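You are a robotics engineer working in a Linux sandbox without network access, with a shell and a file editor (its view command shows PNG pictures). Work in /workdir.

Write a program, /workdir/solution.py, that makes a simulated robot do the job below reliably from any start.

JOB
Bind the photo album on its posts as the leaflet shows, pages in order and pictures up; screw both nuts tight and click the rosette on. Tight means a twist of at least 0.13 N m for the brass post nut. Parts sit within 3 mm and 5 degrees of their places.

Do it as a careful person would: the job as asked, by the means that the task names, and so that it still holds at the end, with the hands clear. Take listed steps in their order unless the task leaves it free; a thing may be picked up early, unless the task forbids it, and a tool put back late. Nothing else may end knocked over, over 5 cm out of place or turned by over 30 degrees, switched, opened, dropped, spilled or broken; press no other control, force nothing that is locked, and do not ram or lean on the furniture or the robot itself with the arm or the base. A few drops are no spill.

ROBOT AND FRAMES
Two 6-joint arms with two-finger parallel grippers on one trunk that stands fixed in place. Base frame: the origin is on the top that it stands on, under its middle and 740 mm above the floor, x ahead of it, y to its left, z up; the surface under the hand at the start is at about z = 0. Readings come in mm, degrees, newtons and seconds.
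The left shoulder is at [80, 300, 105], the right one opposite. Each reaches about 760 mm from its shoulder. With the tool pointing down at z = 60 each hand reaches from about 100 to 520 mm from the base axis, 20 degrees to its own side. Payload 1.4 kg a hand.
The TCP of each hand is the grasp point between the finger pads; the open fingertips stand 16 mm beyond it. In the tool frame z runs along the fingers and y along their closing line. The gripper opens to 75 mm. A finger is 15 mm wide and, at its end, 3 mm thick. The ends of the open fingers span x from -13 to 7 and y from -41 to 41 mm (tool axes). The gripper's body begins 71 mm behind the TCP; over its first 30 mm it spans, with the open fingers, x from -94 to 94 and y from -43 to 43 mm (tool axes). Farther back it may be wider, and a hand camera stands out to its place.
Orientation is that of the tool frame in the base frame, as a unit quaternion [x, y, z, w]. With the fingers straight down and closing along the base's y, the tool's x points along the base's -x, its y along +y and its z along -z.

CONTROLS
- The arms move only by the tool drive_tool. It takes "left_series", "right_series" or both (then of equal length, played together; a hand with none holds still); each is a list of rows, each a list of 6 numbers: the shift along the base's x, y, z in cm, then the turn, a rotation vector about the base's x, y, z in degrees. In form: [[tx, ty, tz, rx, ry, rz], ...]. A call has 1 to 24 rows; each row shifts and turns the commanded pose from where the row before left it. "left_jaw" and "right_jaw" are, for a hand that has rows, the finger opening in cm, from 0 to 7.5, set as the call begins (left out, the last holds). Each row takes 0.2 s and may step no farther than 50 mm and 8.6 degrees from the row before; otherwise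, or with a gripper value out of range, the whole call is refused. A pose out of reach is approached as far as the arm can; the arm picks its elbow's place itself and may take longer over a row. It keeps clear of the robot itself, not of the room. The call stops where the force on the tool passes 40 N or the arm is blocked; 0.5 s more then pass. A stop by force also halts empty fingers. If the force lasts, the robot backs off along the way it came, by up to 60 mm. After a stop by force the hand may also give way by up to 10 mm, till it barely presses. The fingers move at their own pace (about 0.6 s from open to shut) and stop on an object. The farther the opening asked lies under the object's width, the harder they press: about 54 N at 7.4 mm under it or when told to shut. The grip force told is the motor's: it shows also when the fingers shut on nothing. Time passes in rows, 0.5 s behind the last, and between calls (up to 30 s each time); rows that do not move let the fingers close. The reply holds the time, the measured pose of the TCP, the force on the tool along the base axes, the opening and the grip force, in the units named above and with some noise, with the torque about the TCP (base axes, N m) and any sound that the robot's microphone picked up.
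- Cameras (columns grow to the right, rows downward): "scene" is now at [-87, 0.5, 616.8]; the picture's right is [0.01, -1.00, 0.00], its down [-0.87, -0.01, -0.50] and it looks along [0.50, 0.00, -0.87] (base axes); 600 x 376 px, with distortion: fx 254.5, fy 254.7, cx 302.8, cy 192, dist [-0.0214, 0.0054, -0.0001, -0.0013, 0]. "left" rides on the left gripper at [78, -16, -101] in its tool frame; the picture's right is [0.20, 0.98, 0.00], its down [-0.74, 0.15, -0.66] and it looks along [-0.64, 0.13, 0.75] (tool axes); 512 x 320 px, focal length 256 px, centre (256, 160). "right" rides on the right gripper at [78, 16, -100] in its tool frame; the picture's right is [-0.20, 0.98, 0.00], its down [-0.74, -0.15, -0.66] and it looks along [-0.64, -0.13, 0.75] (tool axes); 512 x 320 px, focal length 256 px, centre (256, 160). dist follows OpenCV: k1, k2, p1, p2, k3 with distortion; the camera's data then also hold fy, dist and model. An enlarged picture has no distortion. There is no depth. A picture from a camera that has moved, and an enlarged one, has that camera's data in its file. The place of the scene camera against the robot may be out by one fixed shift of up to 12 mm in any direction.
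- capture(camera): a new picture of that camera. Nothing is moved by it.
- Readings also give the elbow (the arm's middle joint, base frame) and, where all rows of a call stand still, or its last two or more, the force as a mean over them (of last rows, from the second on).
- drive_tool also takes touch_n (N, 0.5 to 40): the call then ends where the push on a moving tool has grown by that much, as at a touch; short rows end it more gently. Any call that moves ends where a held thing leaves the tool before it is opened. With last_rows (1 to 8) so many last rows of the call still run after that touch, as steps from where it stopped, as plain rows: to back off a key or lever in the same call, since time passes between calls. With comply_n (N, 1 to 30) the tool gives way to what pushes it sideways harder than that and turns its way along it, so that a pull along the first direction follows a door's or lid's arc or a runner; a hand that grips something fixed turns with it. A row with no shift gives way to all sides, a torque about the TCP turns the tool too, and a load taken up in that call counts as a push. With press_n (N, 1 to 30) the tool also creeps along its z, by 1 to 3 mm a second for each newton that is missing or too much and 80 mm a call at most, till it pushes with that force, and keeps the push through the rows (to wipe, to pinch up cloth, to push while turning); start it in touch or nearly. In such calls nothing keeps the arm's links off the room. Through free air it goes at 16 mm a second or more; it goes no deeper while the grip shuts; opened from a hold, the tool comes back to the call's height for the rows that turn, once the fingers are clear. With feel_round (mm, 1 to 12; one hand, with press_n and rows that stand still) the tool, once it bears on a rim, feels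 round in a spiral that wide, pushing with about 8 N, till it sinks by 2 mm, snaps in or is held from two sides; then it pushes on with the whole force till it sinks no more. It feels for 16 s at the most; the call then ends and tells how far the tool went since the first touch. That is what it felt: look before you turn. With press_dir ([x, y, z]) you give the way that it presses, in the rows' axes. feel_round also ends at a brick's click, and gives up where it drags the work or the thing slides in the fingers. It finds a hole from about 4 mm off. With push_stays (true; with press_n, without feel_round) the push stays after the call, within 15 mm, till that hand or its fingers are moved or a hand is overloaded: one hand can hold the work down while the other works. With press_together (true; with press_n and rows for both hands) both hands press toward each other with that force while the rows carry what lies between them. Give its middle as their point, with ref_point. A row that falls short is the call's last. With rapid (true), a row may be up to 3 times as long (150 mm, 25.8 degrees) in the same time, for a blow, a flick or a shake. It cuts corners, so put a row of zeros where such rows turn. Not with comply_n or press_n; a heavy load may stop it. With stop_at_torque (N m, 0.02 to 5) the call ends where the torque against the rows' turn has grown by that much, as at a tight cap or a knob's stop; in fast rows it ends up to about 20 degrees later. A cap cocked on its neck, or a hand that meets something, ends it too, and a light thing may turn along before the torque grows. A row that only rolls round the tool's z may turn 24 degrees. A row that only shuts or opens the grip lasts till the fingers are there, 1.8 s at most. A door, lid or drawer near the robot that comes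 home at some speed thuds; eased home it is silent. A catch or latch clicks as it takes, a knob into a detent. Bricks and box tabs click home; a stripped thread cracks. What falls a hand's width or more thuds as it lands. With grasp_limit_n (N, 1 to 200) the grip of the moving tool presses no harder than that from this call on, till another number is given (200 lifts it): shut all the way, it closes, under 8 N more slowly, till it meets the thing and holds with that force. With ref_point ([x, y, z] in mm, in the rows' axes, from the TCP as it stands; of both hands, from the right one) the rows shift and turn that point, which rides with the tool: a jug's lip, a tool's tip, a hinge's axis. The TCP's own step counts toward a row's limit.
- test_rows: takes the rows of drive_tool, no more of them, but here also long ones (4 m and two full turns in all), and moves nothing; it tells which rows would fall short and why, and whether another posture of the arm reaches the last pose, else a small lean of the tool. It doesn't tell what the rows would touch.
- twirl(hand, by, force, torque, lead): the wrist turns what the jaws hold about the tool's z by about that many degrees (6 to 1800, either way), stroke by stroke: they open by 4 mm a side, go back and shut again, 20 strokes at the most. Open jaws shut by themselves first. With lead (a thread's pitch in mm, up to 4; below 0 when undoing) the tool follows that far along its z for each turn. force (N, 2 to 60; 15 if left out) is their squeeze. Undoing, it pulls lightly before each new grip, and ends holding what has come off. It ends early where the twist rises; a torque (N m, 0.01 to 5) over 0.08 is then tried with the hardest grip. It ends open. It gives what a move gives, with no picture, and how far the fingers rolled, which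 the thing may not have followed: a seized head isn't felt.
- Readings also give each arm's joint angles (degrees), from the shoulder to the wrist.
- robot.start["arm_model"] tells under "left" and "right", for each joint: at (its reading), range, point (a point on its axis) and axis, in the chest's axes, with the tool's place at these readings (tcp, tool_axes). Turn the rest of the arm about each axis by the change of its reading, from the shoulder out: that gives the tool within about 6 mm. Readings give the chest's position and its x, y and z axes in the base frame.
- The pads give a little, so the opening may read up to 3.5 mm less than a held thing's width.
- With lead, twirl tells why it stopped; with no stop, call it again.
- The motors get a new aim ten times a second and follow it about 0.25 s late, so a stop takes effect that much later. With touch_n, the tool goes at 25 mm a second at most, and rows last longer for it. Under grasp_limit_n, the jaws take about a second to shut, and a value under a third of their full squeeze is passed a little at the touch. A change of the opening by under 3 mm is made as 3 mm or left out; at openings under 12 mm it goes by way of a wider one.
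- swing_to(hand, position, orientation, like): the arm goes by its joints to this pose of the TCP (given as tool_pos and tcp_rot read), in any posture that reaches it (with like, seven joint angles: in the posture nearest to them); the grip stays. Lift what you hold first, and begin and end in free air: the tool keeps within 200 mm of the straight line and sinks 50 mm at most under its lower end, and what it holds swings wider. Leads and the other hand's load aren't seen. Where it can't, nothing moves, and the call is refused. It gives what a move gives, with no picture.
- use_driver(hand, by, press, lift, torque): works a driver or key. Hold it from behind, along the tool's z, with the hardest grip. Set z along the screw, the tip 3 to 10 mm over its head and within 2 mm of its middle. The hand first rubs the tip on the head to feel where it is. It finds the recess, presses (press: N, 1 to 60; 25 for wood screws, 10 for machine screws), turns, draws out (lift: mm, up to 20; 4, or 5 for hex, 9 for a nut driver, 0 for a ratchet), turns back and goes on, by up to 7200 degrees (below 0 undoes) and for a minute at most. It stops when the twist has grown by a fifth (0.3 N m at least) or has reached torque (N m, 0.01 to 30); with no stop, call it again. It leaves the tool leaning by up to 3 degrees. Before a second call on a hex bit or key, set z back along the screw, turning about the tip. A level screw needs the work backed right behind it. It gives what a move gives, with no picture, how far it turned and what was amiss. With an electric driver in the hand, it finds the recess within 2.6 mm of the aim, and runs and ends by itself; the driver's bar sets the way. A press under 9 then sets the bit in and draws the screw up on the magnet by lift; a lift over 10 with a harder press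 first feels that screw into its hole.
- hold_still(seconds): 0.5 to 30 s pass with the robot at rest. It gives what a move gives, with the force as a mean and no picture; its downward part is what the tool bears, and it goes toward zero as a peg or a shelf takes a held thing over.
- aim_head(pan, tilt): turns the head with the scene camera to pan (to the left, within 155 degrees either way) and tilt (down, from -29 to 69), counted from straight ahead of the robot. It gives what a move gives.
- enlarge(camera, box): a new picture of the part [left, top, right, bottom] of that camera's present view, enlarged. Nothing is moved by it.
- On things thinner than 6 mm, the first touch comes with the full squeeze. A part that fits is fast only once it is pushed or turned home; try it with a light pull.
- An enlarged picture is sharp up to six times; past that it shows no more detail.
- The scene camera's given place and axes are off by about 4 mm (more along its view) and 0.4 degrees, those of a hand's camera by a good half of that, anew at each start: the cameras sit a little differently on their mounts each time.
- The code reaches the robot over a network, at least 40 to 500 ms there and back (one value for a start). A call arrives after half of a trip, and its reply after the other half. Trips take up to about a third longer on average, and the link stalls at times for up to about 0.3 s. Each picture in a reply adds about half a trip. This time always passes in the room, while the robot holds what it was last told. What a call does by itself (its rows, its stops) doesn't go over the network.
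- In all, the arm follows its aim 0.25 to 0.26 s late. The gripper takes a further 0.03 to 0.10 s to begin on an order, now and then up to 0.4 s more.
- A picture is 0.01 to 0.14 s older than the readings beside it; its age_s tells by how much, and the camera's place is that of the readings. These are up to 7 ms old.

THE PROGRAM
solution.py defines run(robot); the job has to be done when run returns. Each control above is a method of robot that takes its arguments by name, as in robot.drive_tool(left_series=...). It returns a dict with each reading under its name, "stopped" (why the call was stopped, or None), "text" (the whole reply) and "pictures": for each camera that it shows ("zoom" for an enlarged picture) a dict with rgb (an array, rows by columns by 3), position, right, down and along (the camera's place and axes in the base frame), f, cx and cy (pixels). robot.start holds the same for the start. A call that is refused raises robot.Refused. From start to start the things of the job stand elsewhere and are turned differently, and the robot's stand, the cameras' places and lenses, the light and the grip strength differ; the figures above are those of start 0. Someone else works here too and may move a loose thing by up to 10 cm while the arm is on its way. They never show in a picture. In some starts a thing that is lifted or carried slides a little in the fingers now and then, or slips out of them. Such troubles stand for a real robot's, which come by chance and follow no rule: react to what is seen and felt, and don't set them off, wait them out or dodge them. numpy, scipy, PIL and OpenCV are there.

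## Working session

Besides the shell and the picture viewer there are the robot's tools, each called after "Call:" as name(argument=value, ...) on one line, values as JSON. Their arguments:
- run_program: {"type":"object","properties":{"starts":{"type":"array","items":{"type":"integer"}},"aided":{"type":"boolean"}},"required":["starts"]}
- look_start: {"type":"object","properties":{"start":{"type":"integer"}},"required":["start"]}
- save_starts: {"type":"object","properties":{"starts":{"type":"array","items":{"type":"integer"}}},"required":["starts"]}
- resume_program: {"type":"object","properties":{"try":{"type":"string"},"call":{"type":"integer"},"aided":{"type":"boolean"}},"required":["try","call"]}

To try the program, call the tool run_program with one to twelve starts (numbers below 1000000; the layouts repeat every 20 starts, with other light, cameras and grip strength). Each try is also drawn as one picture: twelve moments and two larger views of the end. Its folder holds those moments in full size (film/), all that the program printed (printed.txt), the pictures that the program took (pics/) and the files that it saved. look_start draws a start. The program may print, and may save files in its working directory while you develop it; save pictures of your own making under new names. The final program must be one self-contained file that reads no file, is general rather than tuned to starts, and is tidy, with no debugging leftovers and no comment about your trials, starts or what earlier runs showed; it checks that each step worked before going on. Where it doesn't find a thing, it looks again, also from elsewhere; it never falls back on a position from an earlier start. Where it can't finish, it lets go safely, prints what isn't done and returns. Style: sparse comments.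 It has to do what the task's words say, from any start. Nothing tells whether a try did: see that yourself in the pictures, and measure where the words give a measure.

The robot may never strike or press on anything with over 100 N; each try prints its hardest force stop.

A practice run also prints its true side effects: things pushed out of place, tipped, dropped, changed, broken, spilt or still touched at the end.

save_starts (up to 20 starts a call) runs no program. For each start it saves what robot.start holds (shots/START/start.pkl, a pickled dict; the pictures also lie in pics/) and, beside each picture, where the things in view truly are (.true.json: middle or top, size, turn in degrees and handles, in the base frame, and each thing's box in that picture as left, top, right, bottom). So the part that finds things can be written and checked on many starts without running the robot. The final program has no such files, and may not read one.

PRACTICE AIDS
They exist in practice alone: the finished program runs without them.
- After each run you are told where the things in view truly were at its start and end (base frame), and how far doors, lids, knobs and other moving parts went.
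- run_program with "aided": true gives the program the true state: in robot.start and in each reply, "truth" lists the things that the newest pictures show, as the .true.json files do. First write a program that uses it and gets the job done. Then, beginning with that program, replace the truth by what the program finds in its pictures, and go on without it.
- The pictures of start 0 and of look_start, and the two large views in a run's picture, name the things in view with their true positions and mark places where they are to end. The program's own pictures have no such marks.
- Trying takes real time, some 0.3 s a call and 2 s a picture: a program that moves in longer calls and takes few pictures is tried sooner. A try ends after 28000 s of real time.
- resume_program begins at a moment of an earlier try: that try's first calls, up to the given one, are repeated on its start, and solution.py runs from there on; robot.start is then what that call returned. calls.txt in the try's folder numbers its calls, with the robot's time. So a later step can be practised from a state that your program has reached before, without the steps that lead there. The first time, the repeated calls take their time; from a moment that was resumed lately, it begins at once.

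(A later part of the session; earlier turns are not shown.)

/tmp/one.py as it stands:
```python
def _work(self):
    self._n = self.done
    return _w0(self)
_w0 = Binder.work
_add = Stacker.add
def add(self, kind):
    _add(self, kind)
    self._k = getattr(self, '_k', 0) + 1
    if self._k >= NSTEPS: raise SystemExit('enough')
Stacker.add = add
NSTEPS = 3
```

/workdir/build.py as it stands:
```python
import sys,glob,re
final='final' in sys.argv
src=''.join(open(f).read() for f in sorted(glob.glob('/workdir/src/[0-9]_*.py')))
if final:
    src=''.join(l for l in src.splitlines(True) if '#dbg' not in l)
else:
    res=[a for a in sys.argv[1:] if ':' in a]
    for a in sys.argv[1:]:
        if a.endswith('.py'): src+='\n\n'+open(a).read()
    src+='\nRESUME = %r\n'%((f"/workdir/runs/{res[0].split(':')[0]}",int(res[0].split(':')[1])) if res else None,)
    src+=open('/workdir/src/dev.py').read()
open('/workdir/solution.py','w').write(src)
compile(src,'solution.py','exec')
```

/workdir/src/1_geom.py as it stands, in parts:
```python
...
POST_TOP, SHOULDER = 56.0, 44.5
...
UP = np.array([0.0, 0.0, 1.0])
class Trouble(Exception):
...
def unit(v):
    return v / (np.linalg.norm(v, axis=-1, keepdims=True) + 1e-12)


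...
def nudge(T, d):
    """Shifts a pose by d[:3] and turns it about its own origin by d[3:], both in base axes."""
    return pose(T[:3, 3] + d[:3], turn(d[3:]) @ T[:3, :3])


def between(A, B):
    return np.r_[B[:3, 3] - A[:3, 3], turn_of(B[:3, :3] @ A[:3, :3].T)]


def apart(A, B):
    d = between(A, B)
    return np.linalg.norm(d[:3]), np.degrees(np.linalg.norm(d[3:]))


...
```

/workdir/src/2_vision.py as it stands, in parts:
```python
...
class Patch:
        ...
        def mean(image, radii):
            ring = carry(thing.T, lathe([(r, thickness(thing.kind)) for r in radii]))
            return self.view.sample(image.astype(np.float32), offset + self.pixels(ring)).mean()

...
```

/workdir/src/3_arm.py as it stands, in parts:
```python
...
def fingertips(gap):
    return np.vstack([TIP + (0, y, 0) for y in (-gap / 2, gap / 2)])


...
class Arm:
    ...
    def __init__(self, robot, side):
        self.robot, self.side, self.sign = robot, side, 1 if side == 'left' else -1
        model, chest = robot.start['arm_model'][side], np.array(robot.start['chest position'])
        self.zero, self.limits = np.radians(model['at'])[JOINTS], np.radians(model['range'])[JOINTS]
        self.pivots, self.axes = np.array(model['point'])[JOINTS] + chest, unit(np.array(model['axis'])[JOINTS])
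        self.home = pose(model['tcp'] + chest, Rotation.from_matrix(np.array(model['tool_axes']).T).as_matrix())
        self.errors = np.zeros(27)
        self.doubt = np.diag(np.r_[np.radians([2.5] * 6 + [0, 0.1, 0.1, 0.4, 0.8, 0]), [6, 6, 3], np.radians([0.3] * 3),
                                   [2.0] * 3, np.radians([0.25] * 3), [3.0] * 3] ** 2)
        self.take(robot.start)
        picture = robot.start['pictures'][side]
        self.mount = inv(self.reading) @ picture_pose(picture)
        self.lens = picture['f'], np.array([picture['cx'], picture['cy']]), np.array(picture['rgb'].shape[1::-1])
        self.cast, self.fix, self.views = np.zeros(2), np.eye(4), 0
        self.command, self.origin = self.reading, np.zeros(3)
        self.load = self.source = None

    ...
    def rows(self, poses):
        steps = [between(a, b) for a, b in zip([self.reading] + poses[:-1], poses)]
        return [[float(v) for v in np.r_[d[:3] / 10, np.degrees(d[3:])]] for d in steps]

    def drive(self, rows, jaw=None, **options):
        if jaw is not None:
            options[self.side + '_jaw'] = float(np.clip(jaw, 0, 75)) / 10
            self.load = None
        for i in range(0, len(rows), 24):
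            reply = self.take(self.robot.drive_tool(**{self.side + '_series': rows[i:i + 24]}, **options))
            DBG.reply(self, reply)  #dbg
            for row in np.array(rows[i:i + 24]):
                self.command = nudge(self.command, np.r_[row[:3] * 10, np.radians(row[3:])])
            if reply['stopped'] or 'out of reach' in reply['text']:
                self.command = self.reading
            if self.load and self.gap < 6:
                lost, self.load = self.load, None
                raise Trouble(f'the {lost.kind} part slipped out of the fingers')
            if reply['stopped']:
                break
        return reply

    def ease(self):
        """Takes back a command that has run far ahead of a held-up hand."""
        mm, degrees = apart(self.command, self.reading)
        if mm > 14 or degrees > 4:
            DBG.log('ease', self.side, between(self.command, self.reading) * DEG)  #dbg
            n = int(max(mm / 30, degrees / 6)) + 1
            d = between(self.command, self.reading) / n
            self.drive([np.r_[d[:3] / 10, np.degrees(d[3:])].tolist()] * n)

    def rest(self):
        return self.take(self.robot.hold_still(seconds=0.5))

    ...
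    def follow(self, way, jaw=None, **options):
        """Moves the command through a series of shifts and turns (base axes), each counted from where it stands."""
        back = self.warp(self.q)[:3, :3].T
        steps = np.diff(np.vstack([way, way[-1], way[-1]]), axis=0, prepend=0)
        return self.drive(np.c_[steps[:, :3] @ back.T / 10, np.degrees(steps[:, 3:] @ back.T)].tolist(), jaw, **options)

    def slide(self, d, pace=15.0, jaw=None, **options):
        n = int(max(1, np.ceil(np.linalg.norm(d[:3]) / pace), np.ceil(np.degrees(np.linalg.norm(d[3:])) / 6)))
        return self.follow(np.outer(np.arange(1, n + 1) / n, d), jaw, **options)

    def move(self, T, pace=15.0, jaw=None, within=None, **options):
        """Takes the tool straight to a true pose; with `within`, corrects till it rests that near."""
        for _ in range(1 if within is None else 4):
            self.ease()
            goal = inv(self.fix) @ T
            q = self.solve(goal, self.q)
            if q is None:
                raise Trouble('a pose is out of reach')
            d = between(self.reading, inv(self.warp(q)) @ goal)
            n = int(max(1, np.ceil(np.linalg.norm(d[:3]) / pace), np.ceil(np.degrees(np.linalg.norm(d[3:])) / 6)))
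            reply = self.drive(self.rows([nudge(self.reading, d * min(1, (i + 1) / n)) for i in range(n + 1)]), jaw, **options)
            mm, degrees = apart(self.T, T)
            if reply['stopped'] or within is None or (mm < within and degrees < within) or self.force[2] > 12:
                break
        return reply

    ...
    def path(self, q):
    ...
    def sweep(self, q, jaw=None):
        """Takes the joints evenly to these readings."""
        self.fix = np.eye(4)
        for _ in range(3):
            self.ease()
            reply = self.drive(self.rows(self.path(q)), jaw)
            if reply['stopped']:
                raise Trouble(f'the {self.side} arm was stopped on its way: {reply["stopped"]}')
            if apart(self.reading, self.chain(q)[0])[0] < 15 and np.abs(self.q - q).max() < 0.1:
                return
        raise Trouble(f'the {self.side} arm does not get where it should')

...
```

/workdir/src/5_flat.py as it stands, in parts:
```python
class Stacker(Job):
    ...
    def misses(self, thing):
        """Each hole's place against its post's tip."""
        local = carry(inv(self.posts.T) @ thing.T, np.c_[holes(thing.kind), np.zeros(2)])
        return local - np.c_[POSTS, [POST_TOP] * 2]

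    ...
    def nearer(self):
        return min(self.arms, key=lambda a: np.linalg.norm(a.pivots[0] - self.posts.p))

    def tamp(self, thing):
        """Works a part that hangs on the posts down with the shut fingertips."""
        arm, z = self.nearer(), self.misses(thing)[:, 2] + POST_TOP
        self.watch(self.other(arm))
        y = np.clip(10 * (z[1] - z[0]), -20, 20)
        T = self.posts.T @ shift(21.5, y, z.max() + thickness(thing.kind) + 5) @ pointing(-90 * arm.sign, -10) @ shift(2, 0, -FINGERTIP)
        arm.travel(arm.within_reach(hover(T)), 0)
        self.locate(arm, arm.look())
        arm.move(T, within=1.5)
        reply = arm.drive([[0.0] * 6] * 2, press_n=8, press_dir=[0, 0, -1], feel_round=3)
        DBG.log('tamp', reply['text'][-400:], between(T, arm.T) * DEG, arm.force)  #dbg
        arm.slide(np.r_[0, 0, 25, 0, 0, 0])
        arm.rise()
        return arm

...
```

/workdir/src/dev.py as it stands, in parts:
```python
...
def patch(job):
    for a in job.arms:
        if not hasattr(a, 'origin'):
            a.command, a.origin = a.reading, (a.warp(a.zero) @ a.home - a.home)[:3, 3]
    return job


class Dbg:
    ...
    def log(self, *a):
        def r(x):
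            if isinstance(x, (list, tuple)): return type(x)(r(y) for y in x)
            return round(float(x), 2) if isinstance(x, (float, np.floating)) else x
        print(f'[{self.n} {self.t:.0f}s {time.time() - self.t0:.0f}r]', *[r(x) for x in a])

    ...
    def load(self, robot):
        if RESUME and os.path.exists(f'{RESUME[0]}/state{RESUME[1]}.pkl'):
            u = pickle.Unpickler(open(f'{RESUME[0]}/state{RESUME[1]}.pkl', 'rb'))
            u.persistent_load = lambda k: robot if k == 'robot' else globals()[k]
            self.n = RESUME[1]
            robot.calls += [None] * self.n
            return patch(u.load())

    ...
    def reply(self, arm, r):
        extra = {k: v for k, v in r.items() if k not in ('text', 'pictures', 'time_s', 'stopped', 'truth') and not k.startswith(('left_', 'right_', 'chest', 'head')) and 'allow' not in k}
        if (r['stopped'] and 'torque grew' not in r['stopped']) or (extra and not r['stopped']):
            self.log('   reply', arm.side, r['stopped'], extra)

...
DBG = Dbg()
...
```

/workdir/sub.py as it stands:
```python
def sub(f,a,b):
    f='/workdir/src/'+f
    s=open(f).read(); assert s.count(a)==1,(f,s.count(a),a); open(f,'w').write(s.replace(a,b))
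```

```bash
cd /workdir && grep -E "tamp|hanging|reply|ease|^Trouble| miss \[.*sent" runs/038_start34/log.txt | grep -v -E "hanging.*\(([0-9]|[0-9][0-9]), 0\.[0-3]" | cut -c1-520 | head -50
```

```text
[386 444s 314r]    reply left None {'the left tool went since the first touch': [0.4, 0.1, -0.1]}
[386 444s 314r] tamp right_finger_gap: 74.8
[395 470s 352r]    reply left None {'the left tool went since the first touch': [0.3, 0.0, -0.1]}
[395 470s 352r] tamp right_finger_gap: 74.8
[396 471s 354r] ease left [  4.12  -4.64 -22.32   0.12   0.07   0.38]
[398 474s 356r] ease left [  6.06  -4.67 -20.22  -0.01   0.09   0.81]
[402 476s 358r] ease left [  4.56  -8.9  -21.95  -0.56  -0.04   0.71]
[405 480s 360r] ease left [  4.26  -5.93 -18.94  -0.19   0.37   0.64]
[408 482s 361r] ease left [  2.15  -4.02 -20.34  -0.23   0.27   0.61]
[410 485s 362r] ease left [  3.51  -4.13 -22.23  -0.13  -0.04   0.71]
[411 486s 364r]    reply left stopped in row 1 (left hand): the force on the tool passed its limit at 54 N (the readings are from after the stop); the commanded pose is now the measured one {'stops so far': '1, the hardest at 54 N', 'stopped in row 1 (left hand)': 'the force on the tool passed its limit at 54 N (the readings are from after the stop); the commanded pose is now the measured one'}
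[412 487s 366r]    reply left None {'stops so far': '1, the hardest at 54 N'}
[413 489s 368r]    reply left None {'stops so far': '1, the hardest at 54 N'}
[414 491s 369r]    reply left None {'stops so far': '1, the hardest at 54 N'}
[415 492s 370r]    reply left None {'stops so far': '1, the hardest at 54 N'}
[416 494s 371r]    reply left None {'stops so far': '1, the hardest at 54 N'}
[420 497s 375r]    reply left None {'stops so far': '1, the hardest at 54 N'}
[422 497s 377r] miss [-3.46  0.69 14.64 -3.91  0.68 15.52] 0.58 [-0.8  0.6 -1. ] sent 15.08 floor -23.31 
[423 499s 378r]    reply left None {'stops so far': '1, the hardest at 54 N'}
[425 499s 379r] miss [ 0.2   0.32  8.32 -0.44  0.31  8.49] 0.15 [-0.5  0.1  1.2] sent 8.4 floor -22.74 
[426 501s 381r]    reply left None {'stops so far': '1, the hardest at 54 N'}
[428 501s 382r] miss [ 0.06  0.25  2.68 -0.09  0.25  2.93] 0.2 [ 0.7 -0.2  0. ] sent 2.81 floor -22.97 
[429 504s 385r]    reply left None {'stops so far': '1, the hardest at 54 N'}
[431 504s 387r] miss [ 0.69 -0.17 -4.77  0.53 -0.17 -4.41] 0.3 [-1.5  1.  -0.2] sent -4.59 floor -23.15 
[432 506s 393r]    reply left None {'stops so far': '1, the hardest at 54 N'}
[434 506s 395r] miss [  0.7   -0.22 -11.94   0.76  -0.65 -21.15] 5.3 [-0.2 -0.5  1.3] sent -16.55 floor -23.15 
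[435 508s 399r]    reply left None {'stops so far': '1, the hardest at 54 N'}
[437 508s 402r] miss [  0.64  -0.84 -16.78   0.82  -0.86 -18.74] 1.15 [-2.3  2.3 -0.8] sent -16.55 floor -23.49 
[438 510s 406r]    reply left None {'stops so far': '1, the hardest at 54 N'}
[440 510s 407r] miss [  0.66  -0.27 -25.05   0.86  -0.27 -25.36] 0.34 [-1.6  2.6 -0.3] sent -25.21 floor -23.74 
[441 512s 409r]    reply left None {'stops so far': '1, the hardest at 54 N'}
[442 514s 410r]    reply left None {'stops so far': '1, the hardest at 54 N'}
[443 516s 411r]    reply left None {'stops so far': '1, the hardest at 54 N'}
[445 516s 412r] hanging 0.0 [ 0.54 -0.32  0.45  0.06 -0.   -0.02] [(455, 0.97), (256, 0.83)]
[446 520s 414r]    reply right None {'stops so far': '1, the hardest at 54 N'}
[447 522s 415r]    reply left None {'stops so far': '1, the hardest at 54 N'}
[449 524s 416r]    reply left None {'stops so far': '1, the hardest at 54 N'}
[451 526s 418r]    reply left None {'stops so far': '1, the hardest at 54 N'}
[452 527s 419r]    reply left None {'stops so far': '1, the hardest at 54 N'}
[453 528s 419r]    reply left None {'stops so far': '1, the hardest at 54 N'}
[454 529s 420r]    reply left None {'stops so far': '1, the hardest at 54 N'}
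[455 531s 422r]    reply left None {'stops so far': '1, the hardest at 54 N'}
[456 532s 424r]    reply left None {'stops so far': '1, the hardest at 54 N'}
[457 534s 425r]    reply left None {'stops so far': '1, the hardest at 54 N'}
[458 536s 428r]    reply left None {'stops so far': '1, the hardest at 54 N'}
[459 540s 433r]    reply right None {'stops so far': '1, the hardest at 54 N'}
[465 545s 440r]    reply left None {'stops so far': '1, the hardest at 54 N'}
[467 545s 441r] miss [-0.83 -1.82 17.12 -0.53 -1.82 16.99] 0.36 [-3.5  2.7 -0.9] sent 17.05 floor -17.82 
[468 547s 443r]    reply left None {'stops so far': '1, the hardest at 54 N'}
[470 547s 445r] miss [-1.58 -0.37  6.1  -1.37 -0.37  6.5 ] 1.16 [0.5 0.3 1.1] sent 6.3 floor -17.81 
```

```bash
cd /workdir && python3 - <<'E'
from sub import sub
A='3_arm.py'
sub(A,"        self.command, self.origin = self.reading, np.zeros(3)\n","")
sub(A,"self.cast, self.fix, self.views = np.zeros(2), np.eye(4), 0","self.cast, self.fix, self.origin, self.views = np.zeros(2), np.eye(4), np.zeros(3), 0")
sub(A,'''            for row in np.array(rows[i:i + 24]):
                self.command = nudge(self.command, np.r_[row[:3] * 10, np.radians(row[3:])])
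            if reply['stopped'] or 'out of reach' in reply['text']:
                self.command = self.reading
''','')
sub(A,'''            if reply['stopped']:
                break
        return reply
''','''            if reply['stopped'] or 'out of reach' in reply['text']:
                break
        return reply
''')
s=open('src/'+A).read()
a=s.index('    def ease(');b=s.index('    def rest(')
s=s[:a]+'''    def reach(self, readings, jaw=None, **options):
        """Drives through read poses. If something holds the hand up, the command is taken back to where it got."""
        reply = self.drive(self.rows(readings), jaw, **options)
        mm, degrees = apart(self.reading, readings[-1])
        if mm > 7 or degrees > 2.5: DBG.log('short', self.side, mm, degrees, self.force)  #dbg
        if (mm > 16 or degrees > 5) and not reply['stopped'] and 'out of reach' not in reply['text']:
            self.slide(between(readings[-1], self.reading))
            raise Trouble(f'the {self.side} hand is held up')
        return reply

'''+s[b:]
s=s.replace("            self.ease()\n","")
s=s.replace("reply = self.drive(self.rows([nudge(self.reading, d * min(1, (i + 1) / n)) for i in range(n + 1)]), jaw, **options)","reply = self.reach([nudge(self.reading, d * min(1, (i + 1) / n)) for i in range(n + 1)], jaw, **options)")
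s=s.replace("reply = self.drive(self.rows(self.path(q)), jaw)","reply = self.reach(self.path(q), jaw)")
open('src/'+A,'w').write(s)
sub('dev.py',"a.command, a.origin = a.reading, (a.warp","a.origin = (a.warp")
sub('dev.py',"and 'allow' not in k}","and 'allow' not in k and 'stops so far' not in k}")
sub('5_flat.py',"reply['text'][-400:], ","")
import pickle
c=pickle.load(open('runs/038_start34/rec.pkl','rb'))
for n in (386,395): print(c[n-1][2]['time_s'],c[n-1][2]['left_tool_pos'],[l for l in c[n][2]['text'].split('\n') if not l.startswith(('right','chest','head','truth','left_j','left_e'))])
E
grep -E "hanging" runs/038_start34/log.txt | head -10 | cut -c1-120; grep -A30 "] tamp" runs/038_start34/log.txt | grep -E "^head pan" | cut -c1-200
```

```text
426.2 [370.7, 134.2, 78.6] ['time_s: 443.5', 'left_tool_pos: [370.9, 132.5, 74.2]', 'left_tcp_rot: [0.688, 0.719, -0.064, 0.082]', 'left_force: [-3.6, 2.2, 9.3]', 'left_mean force: [-0.77, 0.12, 9.37]', 'left_torque: [0.02, 0.05, 0.09]', 'left_finger_gap: 0.0', 'left_grip_force: 9.7', "left joints allow a turn about the tool's z of: [60.0, -180.0]", 'the left tool went since the first touch: [0.4, 0.1, -0.1]']
452.2 [370.2, 133.2, 82.2] ['time_s: 469.9', 'left_tool_pos: [369.5, 132.3, 74.5]', 'left_tcp_rot: [0.695, 0.712, -0.066, 0.079]', 'left_force: [-3.3, 1.8, 8.7]', 'left_mean force: [-0.36, 0.0, 9.15]', 'left_torque: [0.05, 0.05, 0.07]', 'left_finger_gap: 0.0', 'left_grip_force: 10.5', "left joints allow a turn about the tool's z of: [60.0, -180.0]", 'the left tool went since the first touch: [0.3, 0.0, -0.1]']
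[382 421s 279r] hanging 0.0 [ 0.35 -0.24 -0.91  0.57  0.67  0.05] [(9, 0.04), (3, 0.02)]
[382 421s 279r] hanging 6.0 [ 1.09 -0.47  7.11  0.01  1.03  0.23] [(14, 0.06), (11, 0.07)]
[382 421s 279r] hanging 12.0 [-0.79  0.   10.   -1.2  -2.55 -0.24] [(11, 0.05), (9, 0.06)]
[382 421s 280r] hanging 18.0 [ 2.72 -0.94 22.03 -0.03  0.08 -0.11] [(225, 0.95), (33, 0.22)]
[390 447s 318r] hanging 0.0 [ 1.7  -0.7   0.6  -0.35  0.54  0.41] [(1, 0.0), (10, 0.07)]
[390 447s 318r] hanging 6.0 [ 1.21 -0.25  7.03 -0.17  2.46 -0.09] [(14, 0.06), (8, 0.05)]
[390 447s 318r] hanging 12.0 [-0.45 -0.27  9.49 -0.98 -1.56 -0.31] [(14, 0.06), (11, 0.07)]
[390 447s 318r] hanging 18.0 [ 3.29 -0.66 21.12 -0.03  3.31 -0.12] [(224, 0.95), (28, 0.19)]
[390 447s 318r] hanging 24.0 [ 3.49 -0.52 20.91 -0.02  3.71 -0.12] [(223, 0.95), (30, 0.2)]
[390 447s 318r] hanging 30.0 [-1.66 -1.45 27.19 -0.02  5.07 -0.15] [(215, 0.91), (12, 0.08)]
head pan, tilt: [12.1, 54.9] [ 0.86 -2.36 -3.69  0.06  0.1   0.82] [-3.6  2.2  9.3]
head pan, tilt: [12.1, 54.9] [-0.2  -1.01 -8.28  0.05  0.42 -0.01] [-3.3  1.8  8.7]
```

```bash
cd /workdir && python3 - <<'E'
from sub import sub
sub('5_flat.py','''        reply = arm.drive([[0.0] * 6] * 2, press_n=8, press_dir=[0, 0, -1], feel_round=3)
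''','''        toward = unit(-miss.mean(0) * [1, 1, 0])
        way = np.vstack([np.outer([0, 0, 0, 2, 4, 6, 4, 2, 0, -2, -4, -2], toward), np.outer([0, 2, 4, 2, 0, -2, -4, -2, 0], np.cross(UP, toward))])
        arm.follow(np.c_[way, 0 * way], press_n=3, press_dir=[0, 0, -1])
''')
sub('5_flat.py','''        """Works a part that hangs on the posts down with the shut fingertips."""
        arm, z = self.nearer(), self.misses(thing)[:, 2] + POST_TOP
''','''        """Wipes a part that hangs on the posts to and fro with the shut fingertips, so that it centres and sinks."""
        arm, miss = self.nearer(), self.misses(thing)
        z = miss[:, 2] + POST_TOP
''')
E
sed -i 's/NSTEPS = 3/NSTEPS = 1/' /tmp/one.py; python3 build.py 033_start34:376 /tmp/one.py
```

```text
(no output)
```

Call:
resume_program(try="033_start34", call=376)

```text
start 34: the program ran to its end; ended at 451 s after 24 calls; force stops 0; side effects: none; picture: runs/039_start34/film.png
truly, at the start (base frame, mm): blue album page middle [341.0, 332.0, 23.0], turned -90.0 degrees; brown spacer strip middle [255.0, -58.0, 21.0], turned -90.0 degrees; yellow album page middle [515.0, -58.0, 23.0], turned -90.0 degrees; brown spacer strip middle [305.0, -58.0, 21.0], turned -90.0 degrees; pink album page middle [515.0, 332.0, 23.0], turned -90.0 degrees; brown spacer strip middle [355.0, -58.0, 21.0], turned -90.0 degrees; green album page middle [254.0, 332.0, 23.0], turned -90.0 degrees; brown spacer strip middle [455.0, 137.0, 21.0], turned -90.0 degrees; orange album page middle [428.0, -58.0, 23.0], turned -90.0 degrees; brown spacer strip middle [505.0, 137.0, 21.0], turned -90.0 degrees; teal front cover middle [428.0, 332.0, 24.0], turned -90.0 degrees; brass post nut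 middle [168.0, 292.0, 7.0], turned 41.0 degrees; brass post nut middle [250.0, 234.0, 16.0], turned -1.0 degrees; red rosette stud middle [115.0, 108.0, 6.0], turned 70.0 degrees; letter w block middle [418.0, -307.0, 21.0], turned -91.0 degrees; letter t block middle [344.0, -307.0, 21.0], turned -87.0 degrees
truly, at the end (base frame, mm): blue album page middle [350.0, 136.0, 18.0], turned -90.0 degrees; brown spacer strip middle [370.0, 136.0, 19.0], turned -90.0 degrees; yellow album page middle [351.0, 137.0, 25.0], turned -90.0 degrees; brown spacer strip middle [370.0, 137.0, 26.0], turned -90.0 degrees; pink album page middle [351.0, 136.0, 31.0], turned -90.0 degrees; brown spacer strip middle [371.0, 137.0, 33.0], turned -90.0 degrees; green album page middle [254.0, 332.0, 23.0], turned -90.0 degrees; brown spacer strip middle [455.0, 137.0, 21.0], turned -90.0 degrees; orange album page middle [428.0, -58.0, 23.0], turned -90.0 degrees; brown spacer strip middle [505.0, 137.0, 21.0], turned -90.0 degrees; teal front cover middle [428.0, 332.0, 24.0], turned -90.0 degrees; brass post nut middle [168.0, 292.0, 7.0], turned 41.0 degrees; brass post nut middle [250.0, 234.0, 16.0], turned -1.0 degrees; red rosette stud middle [115.0, 108.0, 6.0], turned 70.0 degrees; teal back cover middle [351.0, 137.0, 37.0], turned -90.0 degrees; grey project board middle [380.0, 137.0, 10.0], turned -90.0 degrees
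n.py", line 1855, in add
    if self._k >= NSTEPS: raise SystemExit('enough')
                          ^^^^^^^^^^^^^^^^^^^^^^^^^^
SystemExit: enough
 real 39s
```

```bash
cd /workdir && cat > /tmp/lg.sh <<'E'
#!/bin/bash
# lg.sh RUN pattern
grep -E "$2" /workdir/runs/$1/log.txt | grep -v -E "hanging.*\[\(([0-9]|[0-9][0-9]), 0\.[0-3]" | grep -v "^ \|^<run" | cut -c1-${3:-160}
E
chmod +x /tmp/lg.sh; /tmp/lg.sh $(ls runs | tail -1) "tamp|hanging|reply|short|^Trouble"; python3 build.py 033_start20:188 /tmp/one.py
```

```text
[382 421s 7r] hanging 18.0 [ 2.75 -0.9  21.99 -0.05  0.18 -0.12] [(225, 0.95), (33, 0.22)]
[386 431s 22r] tamp [-0.08 -0.06 -2.4  -0.06  0.01 -0.06] [-1.6  1.4  5. ]
[390 434s 26r] hanging 18.0 [ 3.2  -0.67 21.43 -0.08  1.07 -0.16] [(224, 0.95), (28, 0.19)]
[390 434s 26r] hanging 24.0 [ 3.17 -0.68 21.48 -0.11  1.22 -0.18] [(224, 0.95), (27, 0.18)]
[390 434s 26r] hanging 30.0 [-1.1  -1.28 26.7  -0.19  2.44 -0.25] [(219, 0.92), (5, 0.03)]
[395 445s 37r] tamp [  0.54   0.78 -17.61   0.21   0.09  -0.16] [ 2.7 -1.5  1.2]
[400 450s 40r] hanging 0.0 [ 2.15 -0.29 -0.65  0.04 -1.59 -0.07] [(135, 0.58), (92, 0.61)]
```

Call:
resume_program(try="033_start20", call=188)

```text
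start 20: the program ran to its end; ended at 286 s after 19 calls; force stops 0; side effects: none; picture: runs/040_start20/film.png
truly, at the start (base frame, mm): blue album page middle [341.0, 282.0, 23.0], turned -90.0 degrees; brown spacer strip middle [255.0, -108.0, 21.0], turned -90.0 degrees; yellow album page middle [515.0, -108.0, 23.0], turned -90.0 degrees; brown spacer strip middle [305.0, -108.0, 21.0], turned -90.0 degrees; pink album page middle [515.0, 282.0, 23.0], turned -90.0 degrees; brown spacer strip middle [355.0, -108.0, 21.0], turned -90.0 degrees; green album page middle [254.0, 282.0, 23.0], turned -90.0 degrees; brown spacer strip middle [455.0, 87.0, 21.0], turned -90.0 degrees; orange album page middle [428.0, -108.0, 23.0], turned -90.0 degrees; brown spacer strip middle [505.0, 87.0, 21.0], turned -90.0 degrees; teal front cover middle [428.0, 282.0, 24.0], turned -90.0 degrees; brass post nut middle [187.0, 244.0, 10.0], turned -90.0 degrees; brass post nut middle [143.0, 143.0, 7.0], turned 139.0 degrees; red rosette stud middle [239.0, 66.0, 15.0], turned -153.0 degrees; letter e block middle [418.0, -282.0, 21.0], turned -93.0 degrees; heart block middle [344.0, -282.0, 21.0], turned -89.0 degrees
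truly, at the end (base frame, mm): blue album page middle [349.0, 88.0, 18.0], turned -90.0 degrees; brown spacer strip middle [370.0, 88.0, 19.0], turned -90.0 degrees; yellow album page middle [350.0, 88.0, 25.0], turned -90.0 degrees; brown spacer strip middle [305.0, -108.0, 21.0], turned -90.0 degrees; pink album page middle [515.0, 282.0, 23.0], turned -90.0 degrees; brown spacer strip middle [355.0, -108.0, 21.0], turned -90.0 degrees; green album page middle [254.0, 282.0, 23.0], turned -90.0 degrees; brown spacer strip middle [455.0, 87.0, 21.0], turned -90.0 degrees; orange album page middle [428.0, -108.0, 23.0], turned -90.0 degrees; brown spacer strip middle [505.0, 87.0, 21.0], turned -90.0 degrees; teal front cover middle [428.0, 282.0, 24.0], turned -90.0 degrees; brass post nut middle [187.0, 244.0, 10.0], turned -90.0 degrees; brass post nut middle [143.0, 143.0, 7.0], turned 139.0 degrees; red rosette stud middle [239.0, 66.0, 15.0], turned -153.0 degrees; teal back cover middle [350.0, 88.0, 37.0], turned -90.0 degrees; grey project board middle [380.0, 87.0, 10.0], turned -90.0 degrees
n.py", line 1855, in add
    if self._k >= NSTEPS: raise SystemExit('enough')
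                          ^^^^^^^^^^^^^^^^^^^^^^^^^^
SystemExit: enough
 real 21s
```

```bash
cd /workdir && /tmp/lg.sh $(ls runs | tail -1) "tamp|hanging|reply|short|^Trouble"
```

```text
[194 262s 191r] hanging 12.0 [ 0.66  0.24 14.12  0.65  4.44  0.53] [(225, 0.46), (70, 0.2)]
[194 262s 191r] hanging 18.0 [  2.65   0.33  20.44   0.46 -18.5    0.34] [(385, 0.76), (185, 0.51)]
[202 279s 201r] tamp [  0.98   1.85 -25.4    0.02  -0.15   0.24] [0.  0.  0.9]
[207 285s 205r] hanging 0.0 [ 0.6   0.23 -0.1   0.04 -0.17  0.3 ] [(467, 0.96), (260, 0.84)]
```

```bash
cd /workdir && wc -l src/*.py && cat build.py && cat /tmp/lg.sh
```

```text
  102 src/1_geom.py
  465 src/2_vision.py
  359 src/3_arm.py
  183 src/4_job.py
  273 src/5_flat.py
  221 src/6_round.py
  235 src/7_fit.py
    6 src/9_run.py
  132 src/dev.py
 1976 total
import sys,glob,re
final='final' in sys.argv
src=''.join(open(f).read() for f in sorted(glob.glob('/workdir/src/[0-9]_*.py')))
if final:
    src=''.join(l for l in src.splitlines(True) if '#dbg' not in l)
else:
    res=[a for a in sys.argv[1:] if ':' in a]
    for a in sys.argv[1:]:
        if a.endswith('.py'): src+='\n\n'+open(a).read()
    src+='\nRESUME = %r\n'%((f"/workdir/runs/{res[0].split(':')[0]}",int(res[0].split(':')[1])) if res else None,)
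    src+=open('/workdir/src/dev.py').read()
open('/workdir/solution.py','w').write(src)
compile(src,'solution.py','exec')
#!/bin/bash
# lg.sh RUN pattern
grep -E "$2" /workdir/runs/$1/log.txt | grep -v -E "hanging.*\[\(([0-9]|[0-9][0-9]), 0\.[0-3]" | grep -v "^ \|^<run" | cut -c1-${3:-160}
```

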